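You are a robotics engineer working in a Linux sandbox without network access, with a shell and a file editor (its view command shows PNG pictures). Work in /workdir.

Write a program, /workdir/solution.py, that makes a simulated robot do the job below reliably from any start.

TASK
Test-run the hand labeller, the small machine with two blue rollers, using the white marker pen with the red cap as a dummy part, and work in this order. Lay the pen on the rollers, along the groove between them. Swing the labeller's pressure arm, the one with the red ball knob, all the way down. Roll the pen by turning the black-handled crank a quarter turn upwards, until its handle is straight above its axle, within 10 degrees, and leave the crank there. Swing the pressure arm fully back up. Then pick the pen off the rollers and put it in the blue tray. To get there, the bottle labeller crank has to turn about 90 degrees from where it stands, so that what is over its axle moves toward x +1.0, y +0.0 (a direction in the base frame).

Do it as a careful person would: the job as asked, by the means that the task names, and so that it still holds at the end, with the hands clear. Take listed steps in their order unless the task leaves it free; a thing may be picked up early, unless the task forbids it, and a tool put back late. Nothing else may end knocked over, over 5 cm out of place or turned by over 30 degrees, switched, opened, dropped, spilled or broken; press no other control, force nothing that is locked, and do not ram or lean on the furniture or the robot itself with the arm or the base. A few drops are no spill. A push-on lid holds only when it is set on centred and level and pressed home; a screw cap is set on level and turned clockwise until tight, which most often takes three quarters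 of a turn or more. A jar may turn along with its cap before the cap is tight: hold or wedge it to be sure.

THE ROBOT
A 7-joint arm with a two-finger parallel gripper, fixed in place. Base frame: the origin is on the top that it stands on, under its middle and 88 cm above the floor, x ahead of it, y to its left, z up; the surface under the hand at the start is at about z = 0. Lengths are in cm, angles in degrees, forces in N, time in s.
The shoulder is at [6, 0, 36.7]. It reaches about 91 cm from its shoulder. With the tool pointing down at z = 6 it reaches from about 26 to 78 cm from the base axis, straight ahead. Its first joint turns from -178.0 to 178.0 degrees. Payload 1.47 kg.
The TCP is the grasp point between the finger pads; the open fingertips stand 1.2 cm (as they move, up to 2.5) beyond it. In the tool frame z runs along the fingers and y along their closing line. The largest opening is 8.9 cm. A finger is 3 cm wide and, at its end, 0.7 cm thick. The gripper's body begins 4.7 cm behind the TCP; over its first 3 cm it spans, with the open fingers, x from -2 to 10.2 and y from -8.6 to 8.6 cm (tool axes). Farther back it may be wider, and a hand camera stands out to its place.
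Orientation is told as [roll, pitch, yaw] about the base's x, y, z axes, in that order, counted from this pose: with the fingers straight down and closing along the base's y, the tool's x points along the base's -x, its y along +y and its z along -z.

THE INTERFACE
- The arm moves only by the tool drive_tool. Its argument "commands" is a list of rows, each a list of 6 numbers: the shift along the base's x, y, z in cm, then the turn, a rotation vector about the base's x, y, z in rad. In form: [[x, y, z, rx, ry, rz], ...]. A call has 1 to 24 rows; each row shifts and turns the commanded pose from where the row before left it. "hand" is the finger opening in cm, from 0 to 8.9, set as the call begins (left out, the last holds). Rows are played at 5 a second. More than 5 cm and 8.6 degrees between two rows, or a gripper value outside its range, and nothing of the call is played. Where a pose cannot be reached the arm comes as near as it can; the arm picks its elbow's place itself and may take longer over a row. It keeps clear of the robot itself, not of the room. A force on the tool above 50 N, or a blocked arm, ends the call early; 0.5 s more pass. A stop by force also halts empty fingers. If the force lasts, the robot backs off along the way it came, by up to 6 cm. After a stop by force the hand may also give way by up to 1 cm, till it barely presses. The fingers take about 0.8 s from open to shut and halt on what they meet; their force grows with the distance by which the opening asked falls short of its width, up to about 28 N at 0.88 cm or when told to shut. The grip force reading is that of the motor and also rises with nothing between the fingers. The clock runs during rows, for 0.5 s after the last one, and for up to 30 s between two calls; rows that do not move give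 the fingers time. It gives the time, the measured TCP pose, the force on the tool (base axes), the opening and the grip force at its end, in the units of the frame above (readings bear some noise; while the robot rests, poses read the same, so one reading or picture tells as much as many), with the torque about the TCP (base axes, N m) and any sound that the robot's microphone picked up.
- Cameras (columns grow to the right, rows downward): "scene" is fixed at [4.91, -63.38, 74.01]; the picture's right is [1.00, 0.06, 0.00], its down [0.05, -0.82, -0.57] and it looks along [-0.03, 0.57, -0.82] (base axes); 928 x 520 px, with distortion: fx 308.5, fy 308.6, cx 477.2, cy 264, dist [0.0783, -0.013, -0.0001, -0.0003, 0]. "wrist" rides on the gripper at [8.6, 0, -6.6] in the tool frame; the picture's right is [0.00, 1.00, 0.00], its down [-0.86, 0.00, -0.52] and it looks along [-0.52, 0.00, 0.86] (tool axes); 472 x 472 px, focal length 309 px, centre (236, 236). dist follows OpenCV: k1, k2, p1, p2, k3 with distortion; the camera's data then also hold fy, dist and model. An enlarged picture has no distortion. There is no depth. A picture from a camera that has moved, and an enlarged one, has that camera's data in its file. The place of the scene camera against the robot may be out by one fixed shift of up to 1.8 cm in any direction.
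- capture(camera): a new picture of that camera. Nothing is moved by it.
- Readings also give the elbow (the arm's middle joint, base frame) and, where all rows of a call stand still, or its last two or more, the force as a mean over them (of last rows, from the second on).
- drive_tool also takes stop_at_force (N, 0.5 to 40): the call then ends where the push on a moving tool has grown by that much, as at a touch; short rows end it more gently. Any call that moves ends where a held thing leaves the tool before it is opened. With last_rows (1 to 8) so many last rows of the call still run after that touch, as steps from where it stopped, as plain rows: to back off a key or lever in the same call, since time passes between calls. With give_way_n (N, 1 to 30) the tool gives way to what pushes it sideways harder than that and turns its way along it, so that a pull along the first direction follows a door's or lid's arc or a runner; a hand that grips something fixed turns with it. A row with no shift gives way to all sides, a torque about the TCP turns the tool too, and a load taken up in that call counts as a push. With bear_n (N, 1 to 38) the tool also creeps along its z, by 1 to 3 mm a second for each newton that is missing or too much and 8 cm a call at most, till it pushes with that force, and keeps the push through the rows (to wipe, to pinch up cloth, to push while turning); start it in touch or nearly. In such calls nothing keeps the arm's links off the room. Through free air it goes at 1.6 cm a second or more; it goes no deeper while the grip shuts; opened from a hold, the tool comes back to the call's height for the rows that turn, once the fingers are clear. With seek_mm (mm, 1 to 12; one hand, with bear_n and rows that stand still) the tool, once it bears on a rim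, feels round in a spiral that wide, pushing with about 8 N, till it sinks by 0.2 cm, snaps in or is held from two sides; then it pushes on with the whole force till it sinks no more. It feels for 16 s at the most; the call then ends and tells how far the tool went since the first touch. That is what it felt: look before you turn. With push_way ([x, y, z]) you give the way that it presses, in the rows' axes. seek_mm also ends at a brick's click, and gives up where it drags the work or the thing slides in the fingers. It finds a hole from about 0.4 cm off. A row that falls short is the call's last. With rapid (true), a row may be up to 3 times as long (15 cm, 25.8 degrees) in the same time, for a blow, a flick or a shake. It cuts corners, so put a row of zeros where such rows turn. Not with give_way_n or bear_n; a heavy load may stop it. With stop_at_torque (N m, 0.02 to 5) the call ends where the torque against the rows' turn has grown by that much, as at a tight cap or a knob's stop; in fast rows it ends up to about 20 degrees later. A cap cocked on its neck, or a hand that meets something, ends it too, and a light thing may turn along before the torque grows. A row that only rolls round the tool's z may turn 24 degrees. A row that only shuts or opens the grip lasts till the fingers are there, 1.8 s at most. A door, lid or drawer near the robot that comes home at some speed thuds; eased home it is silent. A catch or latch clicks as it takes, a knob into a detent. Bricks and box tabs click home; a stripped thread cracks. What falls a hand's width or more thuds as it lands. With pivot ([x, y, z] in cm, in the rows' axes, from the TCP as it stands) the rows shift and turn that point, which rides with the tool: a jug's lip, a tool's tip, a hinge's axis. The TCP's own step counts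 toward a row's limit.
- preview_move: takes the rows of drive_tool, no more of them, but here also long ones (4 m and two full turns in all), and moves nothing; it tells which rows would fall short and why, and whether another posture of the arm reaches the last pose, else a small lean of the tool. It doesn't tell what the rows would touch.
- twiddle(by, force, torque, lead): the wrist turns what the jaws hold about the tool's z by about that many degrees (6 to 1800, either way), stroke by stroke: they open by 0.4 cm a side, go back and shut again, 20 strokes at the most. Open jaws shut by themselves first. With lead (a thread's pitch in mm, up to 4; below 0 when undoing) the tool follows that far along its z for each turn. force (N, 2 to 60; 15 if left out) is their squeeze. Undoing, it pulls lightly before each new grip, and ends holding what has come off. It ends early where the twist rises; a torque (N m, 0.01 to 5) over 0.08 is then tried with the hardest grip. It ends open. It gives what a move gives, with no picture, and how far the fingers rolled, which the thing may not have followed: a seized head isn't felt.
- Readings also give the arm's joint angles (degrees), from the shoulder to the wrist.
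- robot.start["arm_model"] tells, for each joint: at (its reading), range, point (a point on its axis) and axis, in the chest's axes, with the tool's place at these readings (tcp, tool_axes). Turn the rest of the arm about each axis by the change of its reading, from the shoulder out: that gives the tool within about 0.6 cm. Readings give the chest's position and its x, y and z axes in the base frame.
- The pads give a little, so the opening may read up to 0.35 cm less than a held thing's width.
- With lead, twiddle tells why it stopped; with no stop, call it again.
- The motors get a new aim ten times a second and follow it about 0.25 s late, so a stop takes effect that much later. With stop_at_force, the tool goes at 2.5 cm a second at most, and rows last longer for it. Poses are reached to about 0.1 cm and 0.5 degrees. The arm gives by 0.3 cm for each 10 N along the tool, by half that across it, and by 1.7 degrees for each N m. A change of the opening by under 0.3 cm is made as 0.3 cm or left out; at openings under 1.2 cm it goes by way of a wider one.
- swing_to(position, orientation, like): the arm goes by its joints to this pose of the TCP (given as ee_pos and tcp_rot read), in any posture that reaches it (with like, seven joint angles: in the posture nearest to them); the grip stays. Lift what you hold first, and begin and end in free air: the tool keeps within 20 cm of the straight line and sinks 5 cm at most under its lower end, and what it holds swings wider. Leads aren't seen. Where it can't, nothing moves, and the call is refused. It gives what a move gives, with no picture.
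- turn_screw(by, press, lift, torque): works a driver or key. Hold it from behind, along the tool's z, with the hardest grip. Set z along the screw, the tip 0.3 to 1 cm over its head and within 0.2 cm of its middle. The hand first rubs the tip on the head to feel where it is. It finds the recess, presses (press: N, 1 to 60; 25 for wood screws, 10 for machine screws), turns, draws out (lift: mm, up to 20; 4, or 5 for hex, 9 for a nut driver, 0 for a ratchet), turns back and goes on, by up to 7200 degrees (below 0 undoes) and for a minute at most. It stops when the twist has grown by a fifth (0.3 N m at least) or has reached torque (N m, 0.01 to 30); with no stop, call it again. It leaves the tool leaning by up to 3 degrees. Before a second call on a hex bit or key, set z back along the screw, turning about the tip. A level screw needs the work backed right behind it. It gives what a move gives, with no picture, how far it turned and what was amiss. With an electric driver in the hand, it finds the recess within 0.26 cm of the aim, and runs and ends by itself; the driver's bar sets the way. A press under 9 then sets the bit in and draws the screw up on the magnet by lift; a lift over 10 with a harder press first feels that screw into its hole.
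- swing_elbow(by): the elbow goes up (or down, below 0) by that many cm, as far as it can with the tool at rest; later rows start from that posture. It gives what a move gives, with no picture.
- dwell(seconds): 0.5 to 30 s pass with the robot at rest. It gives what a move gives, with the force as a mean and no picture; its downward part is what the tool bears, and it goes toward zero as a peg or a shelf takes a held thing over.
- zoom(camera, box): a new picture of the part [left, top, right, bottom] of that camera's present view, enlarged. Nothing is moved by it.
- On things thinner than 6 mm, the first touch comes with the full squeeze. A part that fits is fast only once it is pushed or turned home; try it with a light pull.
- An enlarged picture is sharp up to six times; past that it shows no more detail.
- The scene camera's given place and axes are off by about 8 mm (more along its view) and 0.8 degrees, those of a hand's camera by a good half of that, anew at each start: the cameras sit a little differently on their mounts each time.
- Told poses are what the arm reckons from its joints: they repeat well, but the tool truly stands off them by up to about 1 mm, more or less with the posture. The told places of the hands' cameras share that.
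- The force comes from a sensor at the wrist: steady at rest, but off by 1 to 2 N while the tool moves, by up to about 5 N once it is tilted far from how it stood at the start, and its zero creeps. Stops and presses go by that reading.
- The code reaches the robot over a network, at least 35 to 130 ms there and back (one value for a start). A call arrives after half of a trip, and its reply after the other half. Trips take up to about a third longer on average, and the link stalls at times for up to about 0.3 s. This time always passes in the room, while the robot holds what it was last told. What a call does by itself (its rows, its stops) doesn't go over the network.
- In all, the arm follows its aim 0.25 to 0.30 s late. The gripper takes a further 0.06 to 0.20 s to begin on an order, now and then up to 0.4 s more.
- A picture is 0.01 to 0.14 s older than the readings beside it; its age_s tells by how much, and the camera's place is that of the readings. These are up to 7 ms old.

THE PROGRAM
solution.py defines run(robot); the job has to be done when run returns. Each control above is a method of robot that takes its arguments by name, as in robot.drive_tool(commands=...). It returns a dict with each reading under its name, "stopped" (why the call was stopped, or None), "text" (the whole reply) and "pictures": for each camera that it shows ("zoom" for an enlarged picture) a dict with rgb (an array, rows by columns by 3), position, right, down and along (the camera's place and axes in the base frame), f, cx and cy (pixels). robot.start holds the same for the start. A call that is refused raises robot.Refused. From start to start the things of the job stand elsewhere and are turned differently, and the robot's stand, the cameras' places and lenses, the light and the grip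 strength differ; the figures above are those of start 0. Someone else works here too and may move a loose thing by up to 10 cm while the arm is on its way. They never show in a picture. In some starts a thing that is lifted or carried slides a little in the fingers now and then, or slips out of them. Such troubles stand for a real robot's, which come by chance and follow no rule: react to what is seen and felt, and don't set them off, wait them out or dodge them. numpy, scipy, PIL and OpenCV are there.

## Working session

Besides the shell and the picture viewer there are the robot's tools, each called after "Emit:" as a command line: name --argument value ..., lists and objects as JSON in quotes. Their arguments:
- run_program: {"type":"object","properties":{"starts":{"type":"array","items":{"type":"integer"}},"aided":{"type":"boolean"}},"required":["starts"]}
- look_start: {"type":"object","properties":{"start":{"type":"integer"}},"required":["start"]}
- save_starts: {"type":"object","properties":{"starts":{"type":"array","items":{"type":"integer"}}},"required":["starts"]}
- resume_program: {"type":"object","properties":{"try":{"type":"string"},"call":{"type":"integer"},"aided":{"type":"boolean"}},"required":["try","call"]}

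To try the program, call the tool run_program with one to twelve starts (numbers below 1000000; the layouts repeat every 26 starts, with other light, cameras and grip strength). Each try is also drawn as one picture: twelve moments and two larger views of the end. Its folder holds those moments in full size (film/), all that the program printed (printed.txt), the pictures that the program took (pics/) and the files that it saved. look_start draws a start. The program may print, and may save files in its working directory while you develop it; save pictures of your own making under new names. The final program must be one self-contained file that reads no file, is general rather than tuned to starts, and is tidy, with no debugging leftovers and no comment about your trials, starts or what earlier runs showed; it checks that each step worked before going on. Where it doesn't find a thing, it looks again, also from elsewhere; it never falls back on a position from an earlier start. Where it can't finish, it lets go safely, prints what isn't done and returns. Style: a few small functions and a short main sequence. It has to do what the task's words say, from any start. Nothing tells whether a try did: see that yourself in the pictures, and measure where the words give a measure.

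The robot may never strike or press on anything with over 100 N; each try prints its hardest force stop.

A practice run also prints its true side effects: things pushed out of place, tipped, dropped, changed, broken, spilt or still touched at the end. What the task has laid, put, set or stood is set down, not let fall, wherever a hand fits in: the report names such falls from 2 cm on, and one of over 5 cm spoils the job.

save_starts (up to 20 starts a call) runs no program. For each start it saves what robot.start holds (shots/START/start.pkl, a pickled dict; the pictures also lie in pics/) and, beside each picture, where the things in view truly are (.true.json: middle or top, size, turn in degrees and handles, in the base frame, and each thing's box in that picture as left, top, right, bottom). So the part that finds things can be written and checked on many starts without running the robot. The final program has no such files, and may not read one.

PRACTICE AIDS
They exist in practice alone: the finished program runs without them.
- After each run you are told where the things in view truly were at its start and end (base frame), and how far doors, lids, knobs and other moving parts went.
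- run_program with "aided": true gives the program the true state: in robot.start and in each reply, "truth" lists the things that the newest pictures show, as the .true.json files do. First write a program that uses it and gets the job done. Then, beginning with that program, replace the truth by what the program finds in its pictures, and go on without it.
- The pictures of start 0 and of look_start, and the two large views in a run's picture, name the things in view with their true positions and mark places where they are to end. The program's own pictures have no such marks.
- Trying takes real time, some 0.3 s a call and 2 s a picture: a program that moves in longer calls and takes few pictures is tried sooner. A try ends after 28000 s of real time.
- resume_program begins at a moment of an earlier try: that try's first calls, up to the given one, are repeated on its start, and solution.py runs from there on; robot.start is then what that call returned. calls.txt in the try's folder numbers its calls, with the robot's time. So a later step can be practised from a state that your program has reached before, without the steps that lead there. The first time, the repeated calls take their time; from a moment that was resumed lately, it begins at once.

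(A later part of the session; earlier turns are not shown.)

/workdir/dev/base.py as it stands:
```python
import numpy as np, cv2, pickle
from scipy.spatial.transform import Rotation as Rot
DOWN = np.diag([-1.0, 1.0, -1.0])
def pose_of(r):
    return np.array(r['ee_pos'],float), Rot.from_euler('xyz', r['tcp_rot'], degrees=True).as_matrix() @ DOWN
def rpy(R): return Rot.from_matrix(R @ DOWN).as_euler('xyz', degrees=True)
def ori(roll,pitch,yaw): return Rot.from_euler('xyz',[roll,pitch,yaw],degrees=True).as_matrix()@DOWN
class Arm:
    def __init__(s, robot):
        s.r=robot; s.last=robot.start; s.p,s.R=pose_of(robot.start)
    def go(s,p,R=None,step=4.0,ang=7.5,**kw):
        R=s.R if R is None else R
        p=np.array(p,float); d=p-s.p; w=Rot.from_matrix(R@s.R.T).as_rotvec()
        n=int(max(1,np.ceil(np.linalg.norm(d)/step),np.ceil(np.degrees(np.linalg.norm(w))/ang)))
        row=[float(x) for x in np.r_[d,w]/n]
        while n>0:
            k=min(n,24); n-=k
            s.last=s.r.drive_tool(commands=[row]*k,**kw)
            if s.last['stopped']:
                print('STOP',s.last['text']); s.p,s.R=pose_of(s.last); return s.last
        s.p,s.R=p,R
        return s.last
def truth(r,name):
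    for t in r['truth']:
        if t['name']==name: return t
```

```bash
cd /workdir/runs/004_start0; ls . pics film; cut -c1-600 printed.txt | head -120; cat calls.txt | cut -c1-200
```

```text
.:
calls.txt
film
film.png
pics
pics.pkl
printed.txt
solution.py

film:
00_0s.png
01_0s.png
02_8s.png
03_8s.png
04_8s.png
05_8s.png
06_14s.png
07_14s.png
08_14s.png
09_14s.png
10_16s.png
11_16s.png

pics:
000_scene.json
000_scene.png
000_wrist.json
000_wrist.png
001_zoom.json
001_zoom.png
003_wrist.json
003_wrist.png
004_zoom.json
004_zoom.png
006_wrist.json
006_wrist.png
007_zoom.json
007_zoom.png
010_wrist.json
010_wrist.png
011_zoom.json
011_zoom.png
013_wrist.json
013_wrist.png
014_zoom.json
014_zoom.png
016_wrist.json
016_wrist.png
017_zoom.json
017_zoom.png
021_wrist.json
021_wrist.png
022_zoom.json
022_zoom.png
dict_keys(['stopped', 'text', 'time', 'ee_pos', 'tcp_rot', 'ft_force', 'wrist_torque', 'finger_gap', 'finger_force', 'joint angles', 'elbow', 'chest position', 'chest axes', 'truth', 'pictures', 'arm_model'])
10
2.99 times; it has an f, cx and cy of its own dict_keys(['stopped', 'text', '2.99 times; it has an f, cx and cy of its own', 'truth', 'pictures'])
time: 2.9
ee_pos: [41.9, -40.01, 32.07]
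tcp_rot: [0.1, 0.0, -0.1]
ft_force: [0.2, -0.1, -0.1]
wrist_torque: [0.02, 0.02, 0.0]
finger_gap: 8.87
finger_force: 0.1
joint angles: [-61.3, 13.7, 14.7, 101.4, -3.8, 65.5, 134.6]
elbow: [12.88, -9.8, 64.01]
joints allow a turn about the tool's z of: [40.0, -340.0]
chest position: [-0.01, -0.0, 36.69]
chest axes: [[1.0, 0.0, 0.0], [0.0, 1.0, 0.0], [0.0, 0.0, 1.0]] dict_keys(['stopped', 'text', 'time', 'ee_pos', 'tcp_rot', 'ft_force', 'wrist_torque', 'finger_gap', 'finger_force', 'joint angles', 'elbow', "joints allow a turn about the tool's z of", 'chest position', 'chest axes', 'truth', 'pictures']) dict_keys([])
a (472, 472, 3) 1.57 times; it has an f, cx and cy of its own
time: 4.5
ee_pos: [49.99, -42.01, 25.94]
tcp_rot: [-0.1, 19.9, -0.2]
ft_force: [-0.3, 0.3, -0.3]
wrist_torque: [-0.03, -0.04, 0.02]
finger_gap: 8.87
finger_force: 0.1
joint angles: [-45.7, 46.8, 12.7, 59.5, -20.7, 91.2, 147.2]
elbow: [24.2, -16.99, 53.0]
joints allow a turn about the tool's z of: [30.0, -330.0]
chest position: [0.0, -0.0, 36.69]
chest axes: [[1.0, 0.0001, 0.0], [-0.0001, 1.0, 0.0], [0.0, 0.0, 1.0]]
b (472, 472, 3) 1.57 times; it has an f, cx and cy of its own
time: 7.8
ee_pos: [40.09, -39.98, 18.05]
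tcp_rot: [-0.3, -34.9, 0.3]
ft_force: [0.3, 0.6, 0.4]
wrist_torque: [-0.09, 0.07, -0.04]
finger_gap: 8.87
finger_force: 0.1
joint angles: [-102.4, 23.8, 48.5, 130.6, 40.6, 18.4, 83.2]
elbow: [6.61, -15.49, 62.11]
joints allow a turn about the tool's z of: [100.0, -340.0]
chest position: [-0.01, -0.0, 36.69]
chest axes: [[1.0, 0.0, 0.0], [0.0, 1.0, 0.0], [0.0, 0.0, 1.0]]
c (472, 472, 3) 1.57 times; it has an f, cx and cy of its own
time: 9.9
ee_pos: [41.99, -52.02, 22.0]
tcp_rot: [0.4, -14.8, 39.7]
ft_force: [0.6, 0.7, 0.3]
wrist_torque: [-0.12, 0.09, 0.0]
finger_gap: 8.87
finger_force: 0.1
joint angles: [-78.2, 42.8, 26.0, 78.4, -3.0, 64.4, 83.5]
elbow: [13.01, -22.42, 55.0]
joints allow a turn about the tool's z of: [100.0, -280.0]
chest position: [-0.01, -0.0, 36.69]
chest axes: [[1.0, 0.0, 0.0], [0.0, 1.0, 0.0], [0.0, 0.0, 1.0]]
d (472, 472, 3) 1.57 times; it has an f, cx and cy of its own
time: 11.7
ee_pos: [47.14, -54.55, 18.2]
tcp_rot: [0.3, -18.2, 62.1]
ft_force: [0.3, 0.9, 0.0]
wrist_torque: [-0.14, 0.03, -0.02]
finger_gap: 8.87
finger_force: 0.0
joint angles: [-64.2, 74.2, 25.8, 25.5, -8.8, 91.0, 63.7]
elbow: [20.9, -25.5, 40.12]
out of reach, approached as far as the arm can: row 4 (row 4: the arm is stretched; short by 1.8 cm and 6.0 degrees)
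joints allow a turn about the tool's z of: [110.0, -240.0]
chest position: [-0.01, -0.0, 36.69]
chest axes: [[1.0, 0.0, 0.0], [0.0, 1.0, 0.0], [0.0, 0.0, 1.0]]
e (472, 472, 3) 1.57 times; it has an f, cx and cy of its own
time: 16.1
ee_pos: [35.11, -45.5, 16.13]
tcp_rot: [-3.9, 1.5, -12.3]
ft_force: [0.3, 0.5, 0.0]
wrist_torque: [-0.07, 0.05, 0.01]
finger_gap: 8.87
finger_force: 0.0
joint angles: [-69.7, 25.9, 14.4, 112.9, -15.3, 41.2, 146.9]
elbow: [13.2, -15.89, 60.79]
joints allow a turn about the tool's z of: [80.0, -350.0]
chest position: [-0.01, -0.0, 36.69]
chest axes: [[1.0, 0.0, 0.0], [0.0, 1.0, 0.0], [0.0, 0.0, 1.0]]
f (472, 472, 3) 1.57 times; it has an f, cx and cy of its own
{'stopped': None, 'text': 'would fall short: row 1 (row 1: the arm is stretched; short by 32.6 cm and 0.0 degrees; no clear posture reaches the last pose from here)', 'would fall short': 'row 1 (row 1: the arm is stretched; short by 32.6 cm and 0.0 degrees; no clear posture reaches the last pose from here)', 'truth': [{'name': 'marker pen', 'centre': [40.2, -47.2, 0.9], 'size': [13.5, 2.0, 1.8], 'yaw': -12.0, 'tilt': 0, 'foot_top_z': [0.0, 1.8]}, {'name': 'bottle labeller rollers', 'top': [57.0, -40.0, 6.7], 'size': [11.0, 5.6], 'yaw': -90.0}, {'name': 'bottle labeller pressure arm', 'centre':
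1 0.1 s zoom
2 2.9 s drive_tool
3 3.0 s capture
4 3.1 s zoom
5 4.5 s drive_tool
6 4.6 s capture
7 4.7 s zoom
8 7.8 s drive_tool
9 7.9 s capture
10 8.0 s zoom
11 9.9 s drive_tool
12 10.0 s capture
13 10.1 s zoom
14 11.7 s drive_tool
15 11.8 s capture
16 12.0 s zoom
17 14.5 s drive_tool
18 16.1 s drive_tool
19 16.2 s capture
20 16.3 s zoom
21 16.4 s preview_move
```

View /workdir/runs/004_start0/film.png

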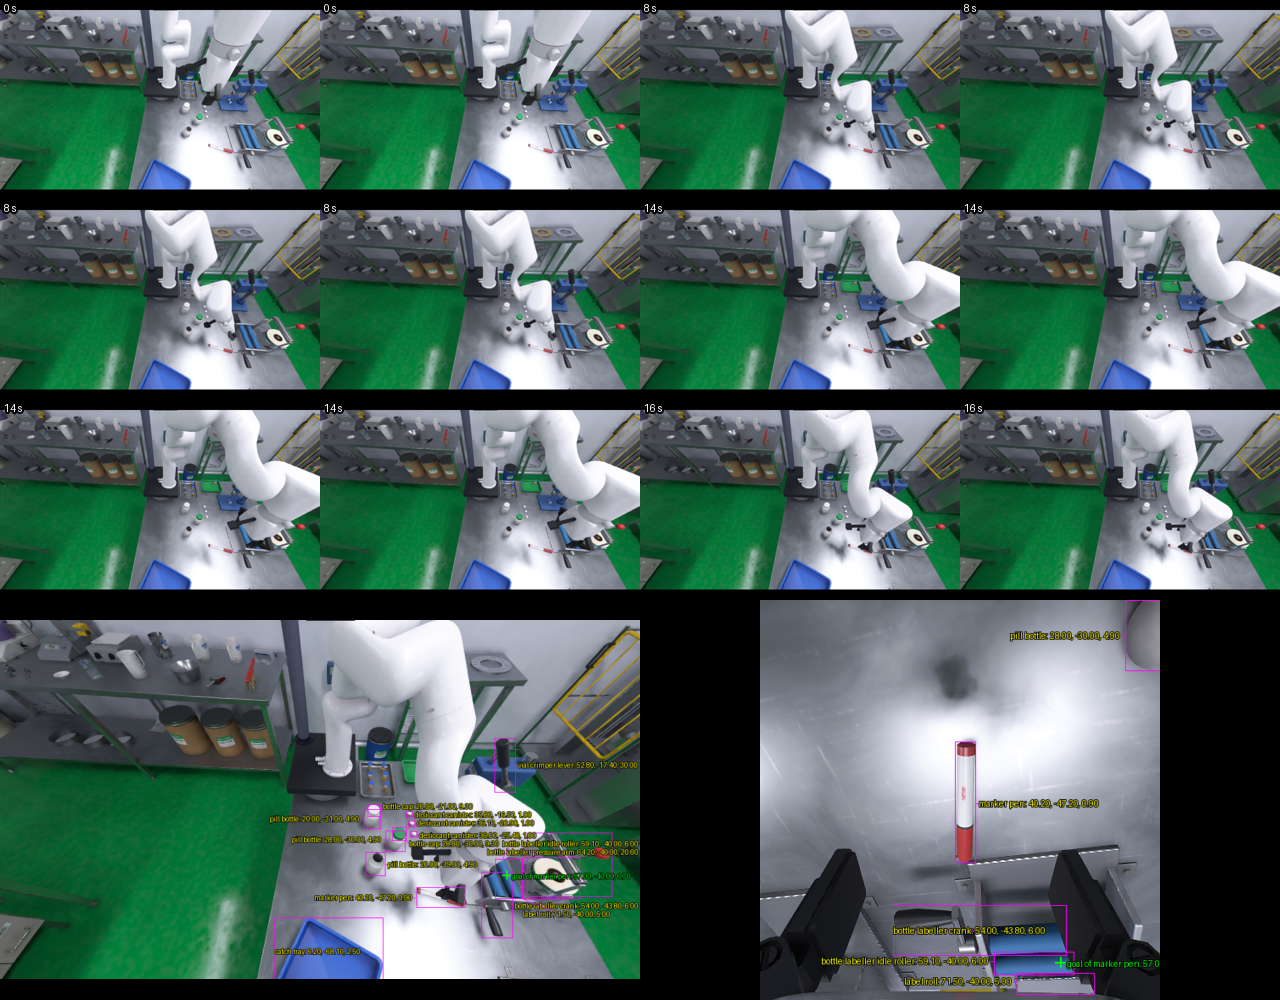

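```bash
cd /workdir; python3 -c "
from PIL import Image
import pickle
P=pickle.load(open('runs/004_start0/pics.pkl','rb'))
W=Image.new('RGB',(700*3,700*2))
for i,n in enumerate('abcdef'):
    W.paste(Image.fromarray(P[n]['rgb']).rotate(180).resize((700,700),Image.LANCZOS),((i%3)*700,(i//3)*700))
W.save('pics/m0.png')
print(P['scene']['rgb'].shape, {k:v for k,v in P['scene'].items() if k!='rgb'})
"
```

```text
(518, 928, 3) {'position': array([  4.91, -63.38,  74.01]), 'right': array([0.9983, 0.0588, 0.    ]), 'down': array([ 0.0483, -0.8202, -0.57  ]), 'along': array([-0.0335,  0.569 , -0.8216]), 'f': 923.8, 'cx': -349.9, 'cy': -71.6, 'age_s': 0.049}
```

View /workdir/pics/m0.png

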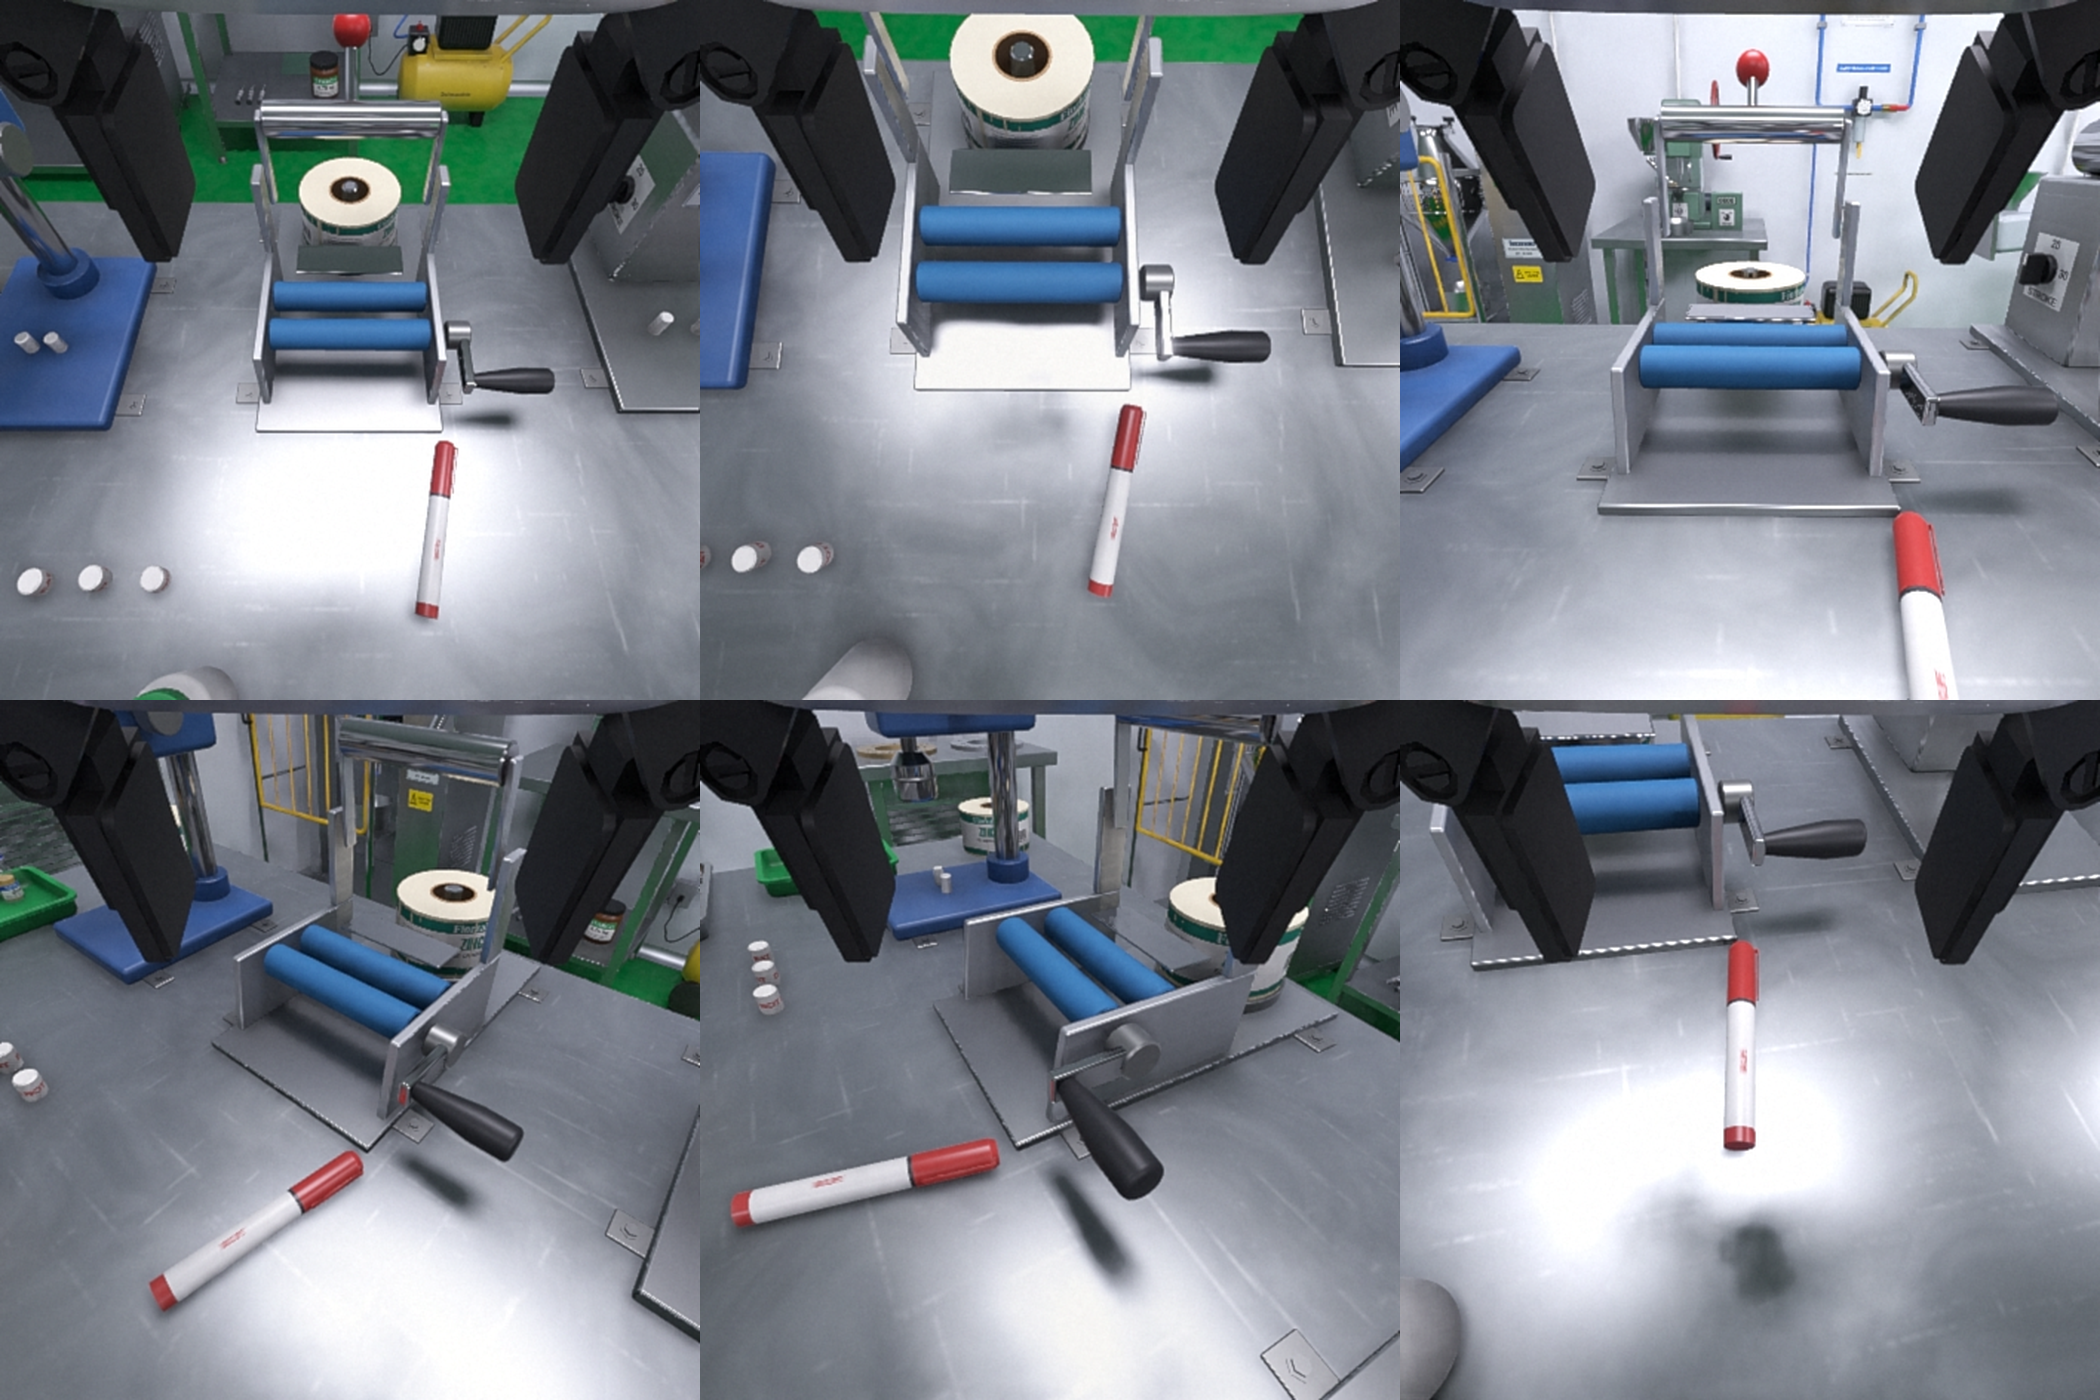

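View /workdir/runs/004_start0/pics/001_zoom.png

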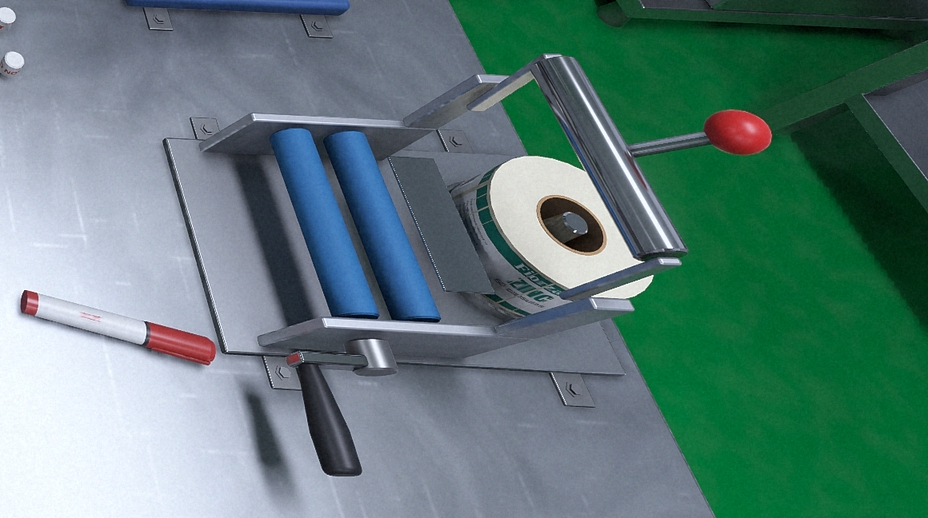

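```bash
cd /workdir; cat > dev/geo.py <<'E'
import numpy as np, cv2, pickle
def ray(p,px):
    x=(px[0]-p['cx'])/p['f']; y=(px[1]-p['cy'])/p.get('fy',p['f'])
    d=p['along']+x*p['right']+y*p['down']; return d/np.linalg.norm(d)
def proj(p,X):
    d=np.atleast_2d(X)-p['position']; z=d@p['along']
    return np.stack([p['cx']+p['f']*(d@p['right'])/z,p['cy']+p['f']*(d@p['down'])/z],1)
def tri(obs):
    A=np.zeros((3,3));b=np.zeros(3)
    for p,px in obs:
        d=ray(p,px);M=np.eye(3)-np.outer(d,d);A+=M;b+=M@p['position']
    X=np.linalg.solve(A,b)
    return X,[float(np.linalg.norm(proj(p,X)[0]-px).round(1)) for p,px in obs]
E
cat > dev/t1.py <<'E'
from geo import *
P=pickle.load(open('../runs/004_start0/pics.pkl','rb'))
def o(x,y):
    i=int(x//700)+3*int(y//700); return P['abcdef'[i]],np.array([472-(x%700)*472/700-.5,472-(y%700)*472/700-.5])
pts={'knob':[(350,29),(1752,67)],
'Lplate front top':[(258,355),(901,322),(1616,369),(239,960),(968,921),(1437,829)],
'Rplate front top':[(442,355),(1136,325),(1881,369),(393,1047),(1062,1031)],
'base FL':[(257,428),(915,386),(1598,506),(213,1043),(1472,960)],
'base FR':[(442,428),(1130,386),(1898,507),(368,1145),(1017,1140)],
'handle end':[(553,380),(1269,346),(2055,405),(513,1145),(1145,1178),(1865,835)],
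'pen cap end':[(444,441),(1133,405),(358,1160),(997,1152),(1743,942)],
'pen tail':[(427,616),(1100,595),(157,1295),(735,1210),(1740,1145)],
'pen capedge':[(440,495),(1123,469),(297,1203),(910,1173),(1742,1000)],
'Lpost top':[(256,168),(868,40),(1650,201),(337,790),(1104,790)],
'Rpost top':[(446,168),(1158,40),(1853,203),(514,852)],
'chrome L':[(260,120),(1660,120),(345,738)],
'chrome R':[(442,120),(1848,124),(513,768)],
'hub':[(470,333),(1173,282),(1143,1058),(1751,795)],
'peel FL':[(297,274),(950,193),(1686,319)],
'peel FR':[(402,274),(1092,193),(1815,319)],
}
for n,v in pts.items():
    X,e=tri([o(*q) for q in v]); print(n,(X-[57,-40,0]).round(2),e)
from scipy.optimize import least_squares
for k in 'abc':
    p=P[k]; im=p['rgb'].astype(float)
    m=((im[...,2]-im[...,0])>40)&(im[...,1]>im[...,0]+15)&(im[...,2]>im[...,1]+10)
    n,l,st,c=cv2.connectedComponentsWithStats(m.astype(np.uint8))
    for i in range(1,n):
        x,y,w,h,a=st[i]
        if a>500 and 130<x<300:
            print(k,st[i])
    for u in(54.9,59.1): print(proj(p,[[u,-46.5,6],[u,-33.5,6]]).round(1).tolist(), p['f']/((np.array([u,-40,6])-p['position'])@p['along']))
E
cd dev; python3 t1.py
```

```text
knob [1.019e+01 1.000e-02 2.360e+01] [0.2, 0.3]
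Lplate front top [-5.33  7.33  7.  ] [1.5, 2.3, 3.6, 1.3, 0.6, 6.1]
Rplate front top [-5.53 -7.34  7.16] [2.0, 3.0, 4.7, 3.1, 1.3]
base FL [-8.79  8.14  0.47] [1.3, 0.7, 3.6, 1.4, 3.3]
base FR [-8.81 -8.04  0.73] [1.0, 1.0, 2.1, 1.4, 0.7]
handle end [ -6.89 -16.23   5.95] [0.4, 1.1, 2.4, 1.8, 6.2, 6.4]
pen cap end [-10.18  -8.31   0.76] [2.4, 1.4, 1.2, 0.9, 2.9]
pen tail [-23.18  -5.5    0.91] [1.1, 2.1, 4.2, 1.6, 3.4]
pen capedge [-14.79  -7.4    0.87] [2.0, 1.7, 1.3, 0.3, 2.0]
Lpost top [ 6.71  7.4  15.23] [1.9, 6.1, 4.1, 8.3, 10.3]
Rpost top [ 7.39 -7.49 14.81] [1.3, 3.8, 1.5, 3.4]
chrome L [ 6.07  6.11 19.85] [1.2, 2.0, 2.2]
chrome R [ 6.18 -6.39 19.7 ] [0.7, 1.5, 2.1]
hub [ -2.43 -10.29   5.85] [1.0, 0.7, 3.1, 3.2]
peel FL [3.36 4.72 6.99] [0.9, 0.9, 0.4]
peel FR [ 3.31 -4.71  7.04] [1.1, 1.9, 0.8]
a [ 181  236  110   22 2345]
a [ 184  263  105   20 2004]
[[183.7, 249.2], [286.2, 249.0]] 7.886147834437492
[[186.4, 275.4], [283.6, 275.2]] 7.4728994828206465
b [ 186  268  141   28 3854]
b [ 187  306  138   28 3546]
[[190.8, 285.4], [321.6, 285.3]] 10.056453286666873
[[192.1, 324.5], [319.5, 324.4]] 9.795768538967945
c [ 160  210  151   46 6315]
[[164.6, 225.1], [305.2, 225.6]] 10.810978911551903
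[[173.0, 242.7], [296.9, 243.1]] 9.530794097613484
```

```bash
cd /workdir; python3 - <<'E'
s=open('dev/base.py').read()
s=s.replace("""        s.p,s.R=p,R
        return""","""            if 'out of reach' in s.last['text']:
                print('SHORT',s.last['text']); s.p,s.R=pose_of(s.last); return s.last
        s.p,s.R=p,R
        return""")
s+='''
def proj(p,X):
    d=np.atleast_2d(X)-p['position']; z=d@p['along']
    return np.stack([p['cx']+p['f']*(d@p['right'])/z,p['cy']+p['f']*(d@p['down'])/z],1)
def brief(r):
    return 't %.1f p %s rot %s F %s T %s gap %.2f gf %.1f stop %s'%(r['time'],r['ee_pos'],r['tcp_rot'],r['ft_force'],r['wrist_torque'],r['finger_gap'],r['finger_force'],r['stopped'])
'''
open('dev/base.py','w').write(s)
E
cat dev/base.py > solution.py; cat >> solution.py <<'E'
def run(robot):
    a=Arm(robot); pics={}
    sc=robot.start['pictures']['scene']
    def snap(n,c,half):
        q=proj(sc,c)[0]
        z=robot.zoom(camera='scene',box=[int(q[0]-half*1.78),int(q[1]-half),int(q[0]+half*1.78),int(q[1]+half)]); pics[n]=z['pictures']['zoom']; pics[n]['pose']=pose_of(a.last); pics[n]['gap']=a.last['finger_gap']
    P=np.array([12,-36,28.])
    v=P-sc['position']; v/=np.linalg.norm(v)
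    tz=np.cross(v,[1,0,0]); tz/=np.linalg.norm(tz)
    if tz[2]>0: tz=-tz
    print(v,tz)
    R=np.stack([v,np.cross(tz,v),tz],1)
    r=robot.swing_to(position=list(P),orientation=list(rpy(R))); print(r['text']); a.p,a.R=pose_of(r); a.last=r
    for g in (8.9,3.0,1.8):
        a.last=robot.drive_tool(commands=[[0]*6]*5,hand=g); print(brief(a.last))
        snap('f%g'%g,P-8*tz,110)
        snap('t%g'%g,P-1*tz,44)
    ty=np.array([0,0,0.])
    R=np.stack([np.cross(v,tz),v,tz],1)
    r=robot.swing_to(position=list(P),orientation=list(rpy(R))); print(r['text']); a.p,a.R=pose_of(r); a.last=r
    snap('s',P-8*tz,110); snap('st',P-1*tz,44)
    pickle.dump(pics,open('pics.pkl','wb'))
E
```

```text
(no output)
```

Emit:
run_program --starts '[0]'

```text
start 0: the program ran to its end; ended at 14 s after 13 calls; force stops 0; side effects: none; picture: runs/005_start0/film.png
truly, at the start (base frame, cm): marker pen middle [40.2, -47.2, 0.9], turned -12.0 degrees; bottle labeller rollers top [57.0, -40.0, 6.7], turned -90.0 degrees; bottle labeller pressure arm middle [64.2, -40.0, 20.6], turned to -0.0 degrees (shut 0.0, open 85.0); bottle labeller crank middle [54.0, -43.8, 6.0], turned to 90.0 degrees (shut 0.0, open 360.0); catch tray middle [6.2, -68.1, 2.5], turned 158.0 degrees; bottle cap middle [28.0, -30.0, 9.3], turned -61.0 degrees; bottle cap middle [20.0, -21.0, 9.3], turned 155.0 degrees; pill bottle middle [20.0, -39.0, 4.9], turned -40.0 degrees; vial crimper lever middle [52.8, -17.4, 30.0], turned to -0.0 degrees (shut 0.0, open 70.0); pill bottle middle [28.0, -30.0, 4.9], turned -61.0 degrees
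truly, at the end (base frame, cm): marker pen middle [40.2, -47.2, 0.9], turned -12.0 degrees; bottle labeller rollers top [57.0, -40.0, 6.7], turned -90.0 degrees; bottle labeller pressure arm middle [64.2, -40.0, 20.6], turned to -0.0 degrees (shut 0.0, open 85.0); bottle labeller crank middle [54.0, -43.8, 6.0], turned to 90.0 degrees (shut 0.0, open 360.0); catch tray middle [6.2, -68.1, 2.5], turned 158.0 degrees; bottle cap middle [20.0, -21.0, 9.3], turned 155.0 degrees; bottle cap middle [28.0, -30.0, 9.3], turned -61.0 degrees; pill bottle middle [20.0, -39.0, 4.9], turned -40.0 degrees; pill bottle middle [20.0, -21.0, 4.9], turned 155.0 degrees; pill bottle middle [28.0, -30.0, 4.9], turned -61.0 degrees; desiccant canister middle [36.0, -25.4, 1.0], turned 16.0 degrees; desiccant canister middle [36.1, -20.9, 1.0], turned -162.0 degrees; desiccant canister middle [35.8, -16.5, 1.0], turned -107.0 degrees; uncrimped vial middle [20.7, -4.6, 3.2], turned -166.0 degrees; uncrimped vial middle [27.3, -4.8, 3.2], turned -159.0 degrees; vial crimper lever middle [52.8, -17.4, 30.0], turned to -0.0 degrees (shut 0.0, open 70.0)
truly, parts that move: bottle labeller pressure arm turns from 0 (shut) to 85 (open) degrees: -0 at the start, -0 to -0 on the way, -0 at the end; bottle labeller crank turns from 0 (shut) to 360 (open) degrees: 90 at the start, 90 to 90 on the way, 90 at the end; vial crimper lever turns from 0 (shut) to 70 (open) degrees: -0 at the start, -0 to -0 on the way, -0 at the end
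[ 0.13127711  0.50696293 -0.8519125 ] [ 0.         -0.85934956 -0.51138863]
time: 4.0
ee_pos: [11.95, -35.94, 27.99]
tcp_rot: [12.4, -58.3, -104.4]
ft_force: [0.7, -1.2, 1.1]
wrist_torque: [0.25, 0.04, -0.08]
finger_gap: 8.87
finger_force: 0.0
joint angles: [-95.2, -34.3, 18.4, 164.3, -160.8, 9.7, 2.6]
elbow: [8.8, 12.2, 63.7]
chest position: [-0.01, -0.0, 36.69]
chest axes: [[1.0, 0.0, 0.0], [0.0, 1.0, 0.0], [0.0, 0.0, 1.0]]
t 5.6 p [11.96, -35.96, 28.0] rot [12.5, -58.3, -104.6] F [0.6, -1.0, 1.2] T [0.25, 0.04, -0.07] gap 8.87 gf 0.0 stop None
t 8.0 p [11.96, -35.97, 28.0] rot [12.5, -58.3, -104.6] F [0.4, -1.3, 1.2] T [0.26, 0.02, -0.04] gap 2.99 gf 0.1 stop None
t 10.3 p [11.96, -35.96, 28.0] rot [12.5, -58.3, -104.6] F [0.7, -1.3, 1.4] T [0.3, 0.05, -0.08] gap 1.80 gf 0.0 stop None
time: 13.6
ee_pos: [12.02, -35.99, 27.99]
tcp_rot: [-59.1, -6.4, -3.8]
ft_force: [0.6, -1.1, 1.7]
wrist_torque: [0.31, 0.04, -0.07]
finger_gap: 1.8
finger_force: 0.0
joint angles: [-79.2, -34.2, -3.3, 167.0, -146.8, 14.5, -112.4]
elbow: [3.39, 11.89, 63.9]
chest position: [-0.01, -0.0, 36.69]
chest axes: [[1.0, 0.0, 0.0], [0.0, 1.0, 0.0], [0.0, 0.0, 1.0]]
```

```bash
cd /workdir/dev; cat > t2.py <<'E'
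from geo import *
P=pickle.load(open('../runs/005_start0/pics.pkl','rb'))
def rect(p,ax,lo,hi,z0,z1,s,g):
    t,R=p['pose']
    A,Z=np.meshgrid(np.arange(lo,hi,1/s),np.arange(z0,z1,1/s))
    X=t+A.reshape(-1,1)*R[:,ax]+Z.reshape(-1,1)*R[:,2]
    q=proj(p,X).astype(np.float32).reshape(A.shape+(2,))
    im=cv2.remap(p['rgb'],q[...,0],q[...,1],cv2.INTER_CUBIC)
    im=(255*(im/255.)**.7).astype(np.uint8).copy()
    for a in np.arange(np.ceil(lo/g)*g,hi,g):
        x=int((a-lo)*s); im[::3,x]=(255,0,0); cv2.putText(im,'%g'%a,(x+2,12),0,.4,(255,255,0))
    for z in np.arange(np.ceil(z0/g)*g,z1,g):
        y=int((z-z0)*s); im[y,::3]=(255,0,0); cv2.putText(im,'%g'%z,(2,y-2),0,.4,(255,255,0))
    return im
top=np.hstack([rect(P['f8.9'],1,-12,12,-26,4,22,2),rect(P['f3'],1,-12,12,-26,4,22,2),rect(P['s'],0,-12,12,-26,4,22,2)])
bot=np.hstack([rect(P['t3'],1,-4,4,-4,4,66,1),rect(P['t1.8'],1,-4,4,-4,4,66,1),rect(P['st'],0,-4,4,-4,4,66,1)])
w=min(top.shape[1],bot.shape[1])
cv2.imwrite('../pics/m0.png',np.vstack([top[:,:w],bot[:,:w]])[...,::-1])
E
python3 t2.py
```

```text
(no output)
```

View /workdir/pics/m0.png

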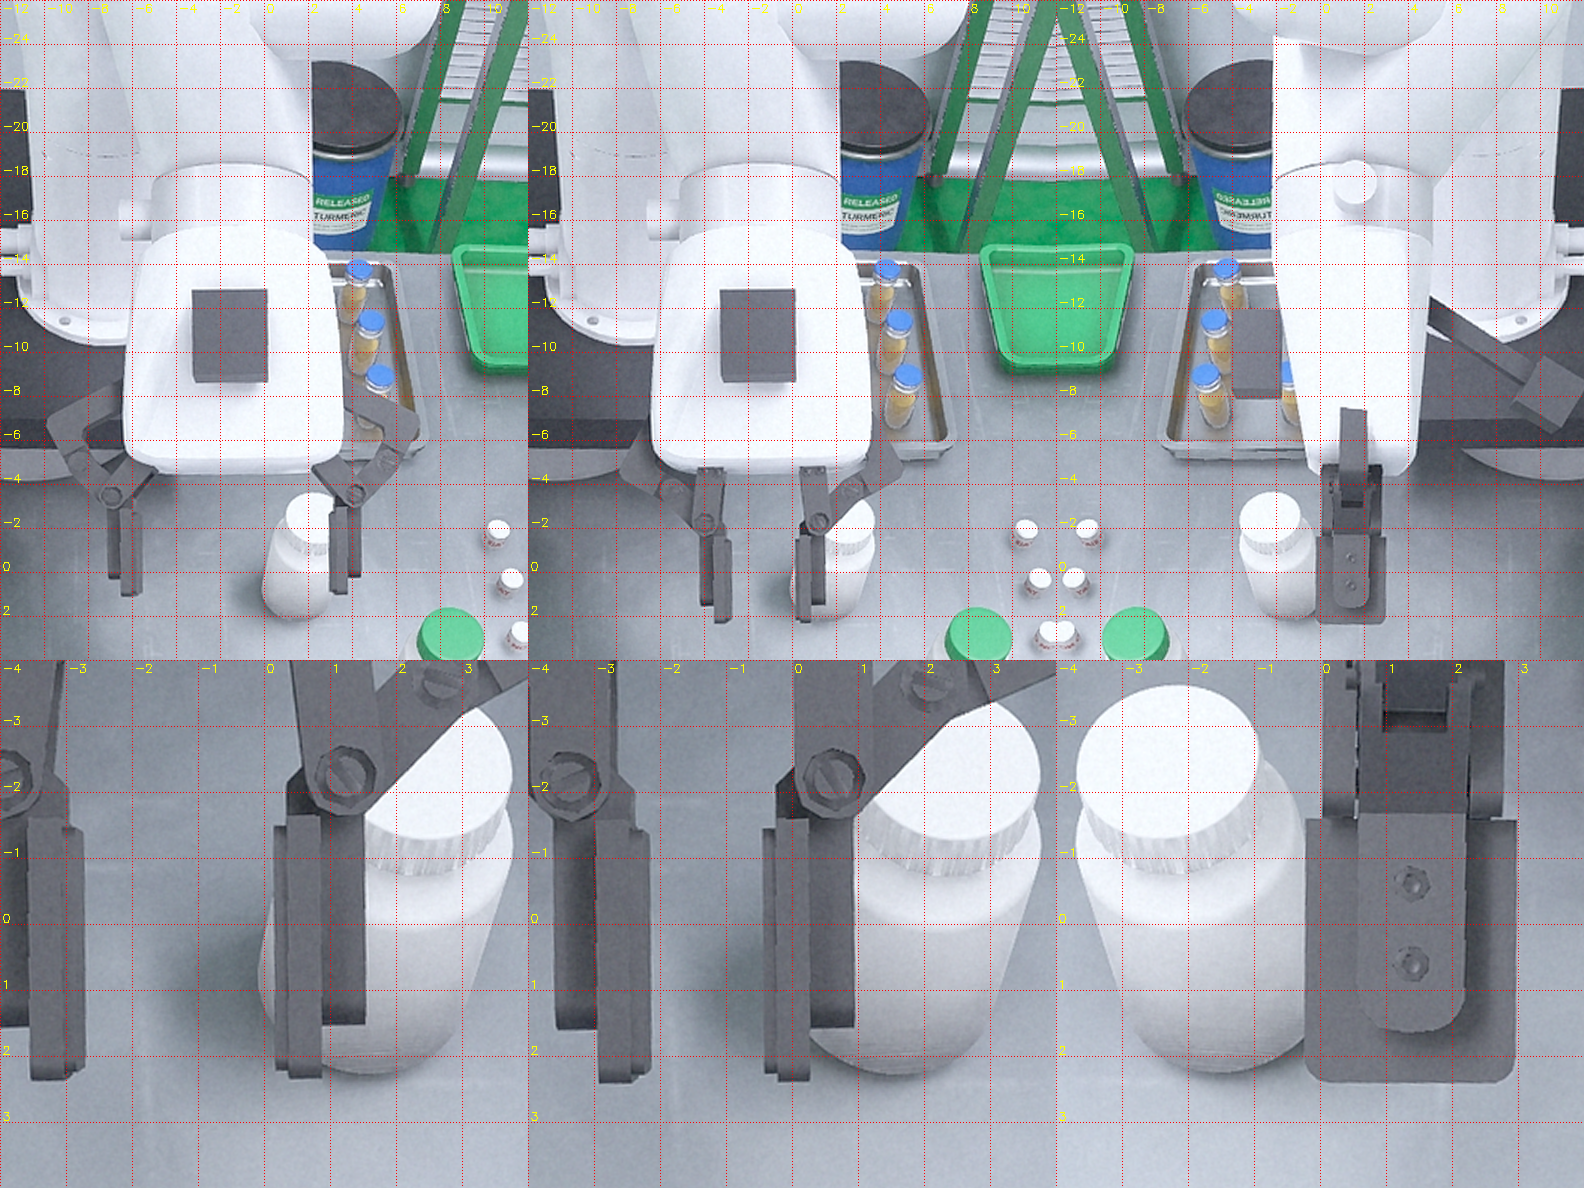

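```bash
cd /workdir; cat >> dev/base.py <<'E'
def tool(xdir, lean=0.0):
    """camera side toward xdir (deg), fingers leaning toward that side"""
    a=np.radians(xdir); l=np.radians(lean); h=np.array([np.cos(a),np.sin(a),0]); up=np.array([0,0,1.])
    z=np.sin(l)*h-np.cos(l)*up; x=np.cos(l)*h+np.sin(l)*up
    return np.stack([x,np.cross(z,x),z],1)
def show(robot,tag,names=('marker pen',)):
    r=robot.capture(camera='wrist')
    print(tag,[{k:v for k,v in t.items() if k in('centre','yaw','tilt','now','foot_top_z')} for t in r['truth'] if t['name'] in names])
    return r
E
cat dev/base.py > solution.py; cat >> solution.py <<'E'
def run(robot):
    a=Arm(robot)
    pen=truth(robot.start,'marker pen'); c=np.array(pen['centre'])
    R=tool(pen['yaw']+180)
    a.go([c[0],c[1],25],R,hand=4.0)
    a.go([c[0],c[1],6],R)
    print(brief(a.go([c[0],c[1],2.85],R,step=1.5)))
    show(robot,'pre')
    print(brief(robot.drive_tool(commands=[[0]*6],hand=0)))
    print(brief(a.go([c[0],c[1],14],R)))
    show(robot,'held')
    R=tool(-90)
    a.go([46,-40,14],R)
    a.go([46,-40,12],R)
    print(brief(a.go([57,-40,12],R,step=2)))
    show(robot,'over')
    print(brief(a.go([57,-40,8.5],R,step=.25,stop_at_force=3)))
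    show(robot,'touch')
    robot.zoom(camera='scene',box=[660,320,820,430])
    print(brief(a.go(a.p+[0,0,.15],R)))
    print(brief(robot.drive_tool(commands=[[0]*6]*3,hand=2.4)))
    show(robot,'released')
    print(brief(a.go([57,-40,11.5],R)))
    show(robot,'up')
    robot.zoom(camera='scene',box=[660,320,820,430])
E
```

```text
(no output)
```

Emit:
run_program --starts '[0]' --aided true

```text
start 0: the program ran to its end; ended at 21 s after 20 calls; force stops 0; side effects: none; picture: runs/006_start0/film.png
truly, at the start (base frame, cm): marker pen middle [40.2, -47.2, 0.9], turned -12.0 degrees; bottle labeller rollers top [57.0, -40.0, 6.7], turned -90.0 degrees; bottle labeller pressure arm middle [64.2, -40.0, 20.6], turned to -0.0 degrees (shut 0.0, open 85.0); bottle labeller crank middle [54.0, -43.8, 6.0], turned to 90.0 degrees (shut 0.0, open 360.0); catch tray middle [6.2, -68.1, 2.5], turned 158.0 degrees; bottle cap middle [28.0, -30.0, 9.3], turned -61.0 degrees; bottle cap middle [20.0, -21.0, 9.3], turned 155.0 degrees; pill bottle middle [20.0, -39.0, 4.9], turned -40.0 degrees; vial crimper lever middle [52.8, -17.4, 30.0], turned to -0.0 degrees (shut 0.0, open 70.0); pill bottle middle [28.0, -30.0, 4.9], turned -61.0 degrees
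truly, at the end (base frame, cm): marker pen middle [57.1, -40.1, 6.8], turned 90.0 degrees; bottle labeller rollers top [57.0, -40.0, 6.7], turned -90.0 degrees; bottle labeller pressure arm middle [64.2, -40.0, 20.6], turned to -0.0 degrees (shut 0.0, open 85.0); bottle labeller crank middle [54.0, -43.8, 6.0], turned to 90.0 degrees (shut 0.0, open 360.0); catch tray middle [6.2, -68.1, 2.5], turned 158.0 degrees; bottle labeller idle roller middle [59.1, -40.0, 6.0], turned to -7.4 degrees (shut 0.0, open 360.0); label roll middle [71.5, -40.0, 5.0], turned 144.0 degrees; desiccant canister middle [36.0, -25.4, 1.0], turned 16.0 degrees; vial crimper ram middle [54.5, -11.0, 16.6], slid to -0.0 (shut 0.0, open 4.5); syrup filler stroke dial middle [70.5, -66.9, 9.0], turned to 90.0 degrees (shut 0.0, open 180.0); desiccant canister middle [36.1, -20.9, 1.0], turned -162.0 degrees; bottle cap middle [28.0, -30.0, 9.3], turned -61.0 degrees; pill bottle middle [28.0, -30.0, 4.9], turned -61.0 degrees; desiccant canister middle [35.8, -16.5, 1.0], turned -107.0 degrees; pill bottle middle [20.0, -39.0, 4.9], turned -40.0 degrees; bottle cap middle [20.0, -21.0, 9.3], turned 155.0 degrees
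truly, parts that move: bottle labeller pressure arm turns from 0 (shut) to 85 (open) degrees: -0 at the start, -0 to -0 on the way, -0 at the end; bottle labeller crank turns from 0 (shut) to 360 (open) degrees: 90 at the start, 90 to 90 on the way, 90 at the end; vial crimper lever turns from 0 (shut) to 70 (open) degrees: -0 at the start, -0 to -0 on the way, -0 at the end; bottle labeller idle roller turns from 0 (shut) to 360 (open) degrees: 0 at the start, -7.7 to 0 on the way, -7.4 at the end; syrup filler stroke dial turns from 0 (shut) to 180 (open) degrees: 90 at the start, 90 to 90 on the way, 90 at the end; vial crimper ram slides from 0 (shut) to 45 (open) mm: -0 at the start, -0 to -0 on the way, -0 at the end
t 5.2 p [40.27, -47.12, 2.9] rot [-0.1, 0.0, -12.0] F [-0.1, 0.4, -0.1] T [-0.05, -0.01, 0.01] gap 3.94 gf 0.1 stop None
pre [{'centre': [40.2, -47.2, 0.9], 'yaw': -12.0, 'tilt': 0, 'foot_top_z': [0.0, 1.8]}]
t 6.8 p [40.25, -47.09, 2.88] rot [-0.1, 0.0, -12.0] F [-0.1, 0.2, 0.0] T [-0.03, -0.01, 0.0] gap 1.67 gf 28.0 stop None
t 8.1 p [40.3, -47.12, 14.02] rot [0.0, 0.0, -11.9] F [0.1, 0.2, -0.2] T [-0.03, 0.01, -0.01] gap 1.67 gf 27.7 stop None
held [{'centre': [40.2, -47.3, 12.1], 'yaw': -12.0, 'tilt': 0, 'foot_top_z': [11.2, 13.0]}]
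t 14.4 p [56.92, -40.0, 11.98] rot [0.0, 0.0, 90.0] F [-0.3, 0.1, -0.3] T [-0.01, -0.04, 0.0] gap 1.67 gf 27.8 stop None
over [{'centre': [57.1, -40.0, 10.0], 'yaw': 90.0, 'tilt': 0, 'foot_top_z': [9.1, 10.9]}]
STOP time: 17.5
ee_pos: [57.01, -40.0, 9.62]
tcp_rot: [0.0, 0.0, 90.0]
ft_force: [-0.7, 0.1, 1.1]
wrist_torque: [0.01, -0.04, -0.01]
finger_gap: 1.67
finger_force: 27.8
joint angles: [-57.1, 55.5, 27.0, 78.1, -27.9, 53.0, 66.7]
elbow: [22.5, -21.2, 49.51]
joints allow a turn about the tool's z of: [140.0, -250.0]
chest position: [-0.01, -0.0, 36.69]
chest axes: [[1.0, 0.0, 0.0], [0.0, 1.0, 0.0], [0.0, 0.0, 1.0]]
stopped in row 12: the force on the tool changed by as much as was asked; the commanded pose now lies on the row's line, as far along as the tool got
t 17.5 p [57.01, -40.0, 9.62] rot [0.0, 0.0, 90.0] F [-0.7, 0.1, 1.1] T [0.01, -0.04, -0.01] gap 1.67 gf 27.8 stop stopped in row 12: the force on the tool changed by as much as was asked; the commanded pose now lies on the row's line, as far along as the tool got
touch [{'centre': [57.2, -40.1, 7.7], 'yaw': 90.0, 'tilt': 0, 'foot_top_z': [6.8, 8.6]}]
t 18.5 p [57.0, -39.97, 9.72] rot [0.0, 0.0, 90.0] F [0.0, 0.2, -0.2] T [-0.03, -0.01, 0.0] gap 1.67 gf 28.3 stop None
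t 20.0 p [57.0, -39.99, 9.76] rot [0.0, 0.0, 90.0] F [0.0, 0.4, 0.9] T [-0.09, -0.01, 0.0] gap 2.35 gf 0.2 stop None
released [{'centre': [57.1, -40.1, 6.8], 'yaw': 90.0, 'tilt': 9, 'foot_top_z': [5.7, 8.0]}]
t 20.9 p [56.9, -40.01, 11.49] rot [0.0, 0.0, 90.0] F [0.2, 0.3, -0.3] T [-0.04, 0.03, 0.0] gap 2.35 gf 0.2 stop None
up [{'centre': [57.1, -40.1, 6.8], 'yaw': 90.0, 'tilt': 9, 'foot_top_z': [5.7, 8.0]}]
```

```bash
cd /workdir; ls runs runs/006_start0/pics; cat runs/006_start0/calls.txt; python3 -c "
from PIL import Image
import glob
fs=sorted(glob.glob('runs/006_start0/pics/*.png'))[2:]
w=[f for f in fs if 'wrist' in f]; z=[f for f in fs if 'zoom' in f]
W=Image.new('RGB',(472*4,472*2+520))
for i,f in enumerate(w): W.paste(Image.open(f),((i%4)*472,(i//4)*472))
for i,f in enumerate(z): W.paste(Image.open(f),(i*930,944))
W.save('pics/m0.png')"
```

```text
runs:
002_start1
004_start0
005_start0
006_start0

runs/006_start0/pics:
000_scene.json
000_scene.png
000_wrist.json
000_wrist.png
005_wrist.json
005_wrist.png
008_wrist.json
008_wrist.png
013_wrist.json
013_wrist.png
016_wrist.json
016_wrist.png
017_zoom.json
017_zoom.png
020_wrist.json
020_wrist.png
022_wrist.json
022_wrist.png
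023_zoom.json
023_zoom.png
1 2.4 s drive_tool
2 4.0 s drive_tool
3 5.2 s drive_tool
4 5.3 s capture
5 6.8 s drive_tool
6 8.1 s drive_tool
7 8.2 s capture
8 11.7 s drive_tool
9 12.6 s drive_tool
10 14.4 s drive_tool
11 14.5 s capture
12 17.5 s drive_tool
13 17.6 s capture
14 17.7 s zoom
15 18.5 s drive_tool
16 20.0 s drive_tool
17 20.1 s capture
18 20.9 s drive_tool
19 21.0 s capture
20 21.1 s zoom
```

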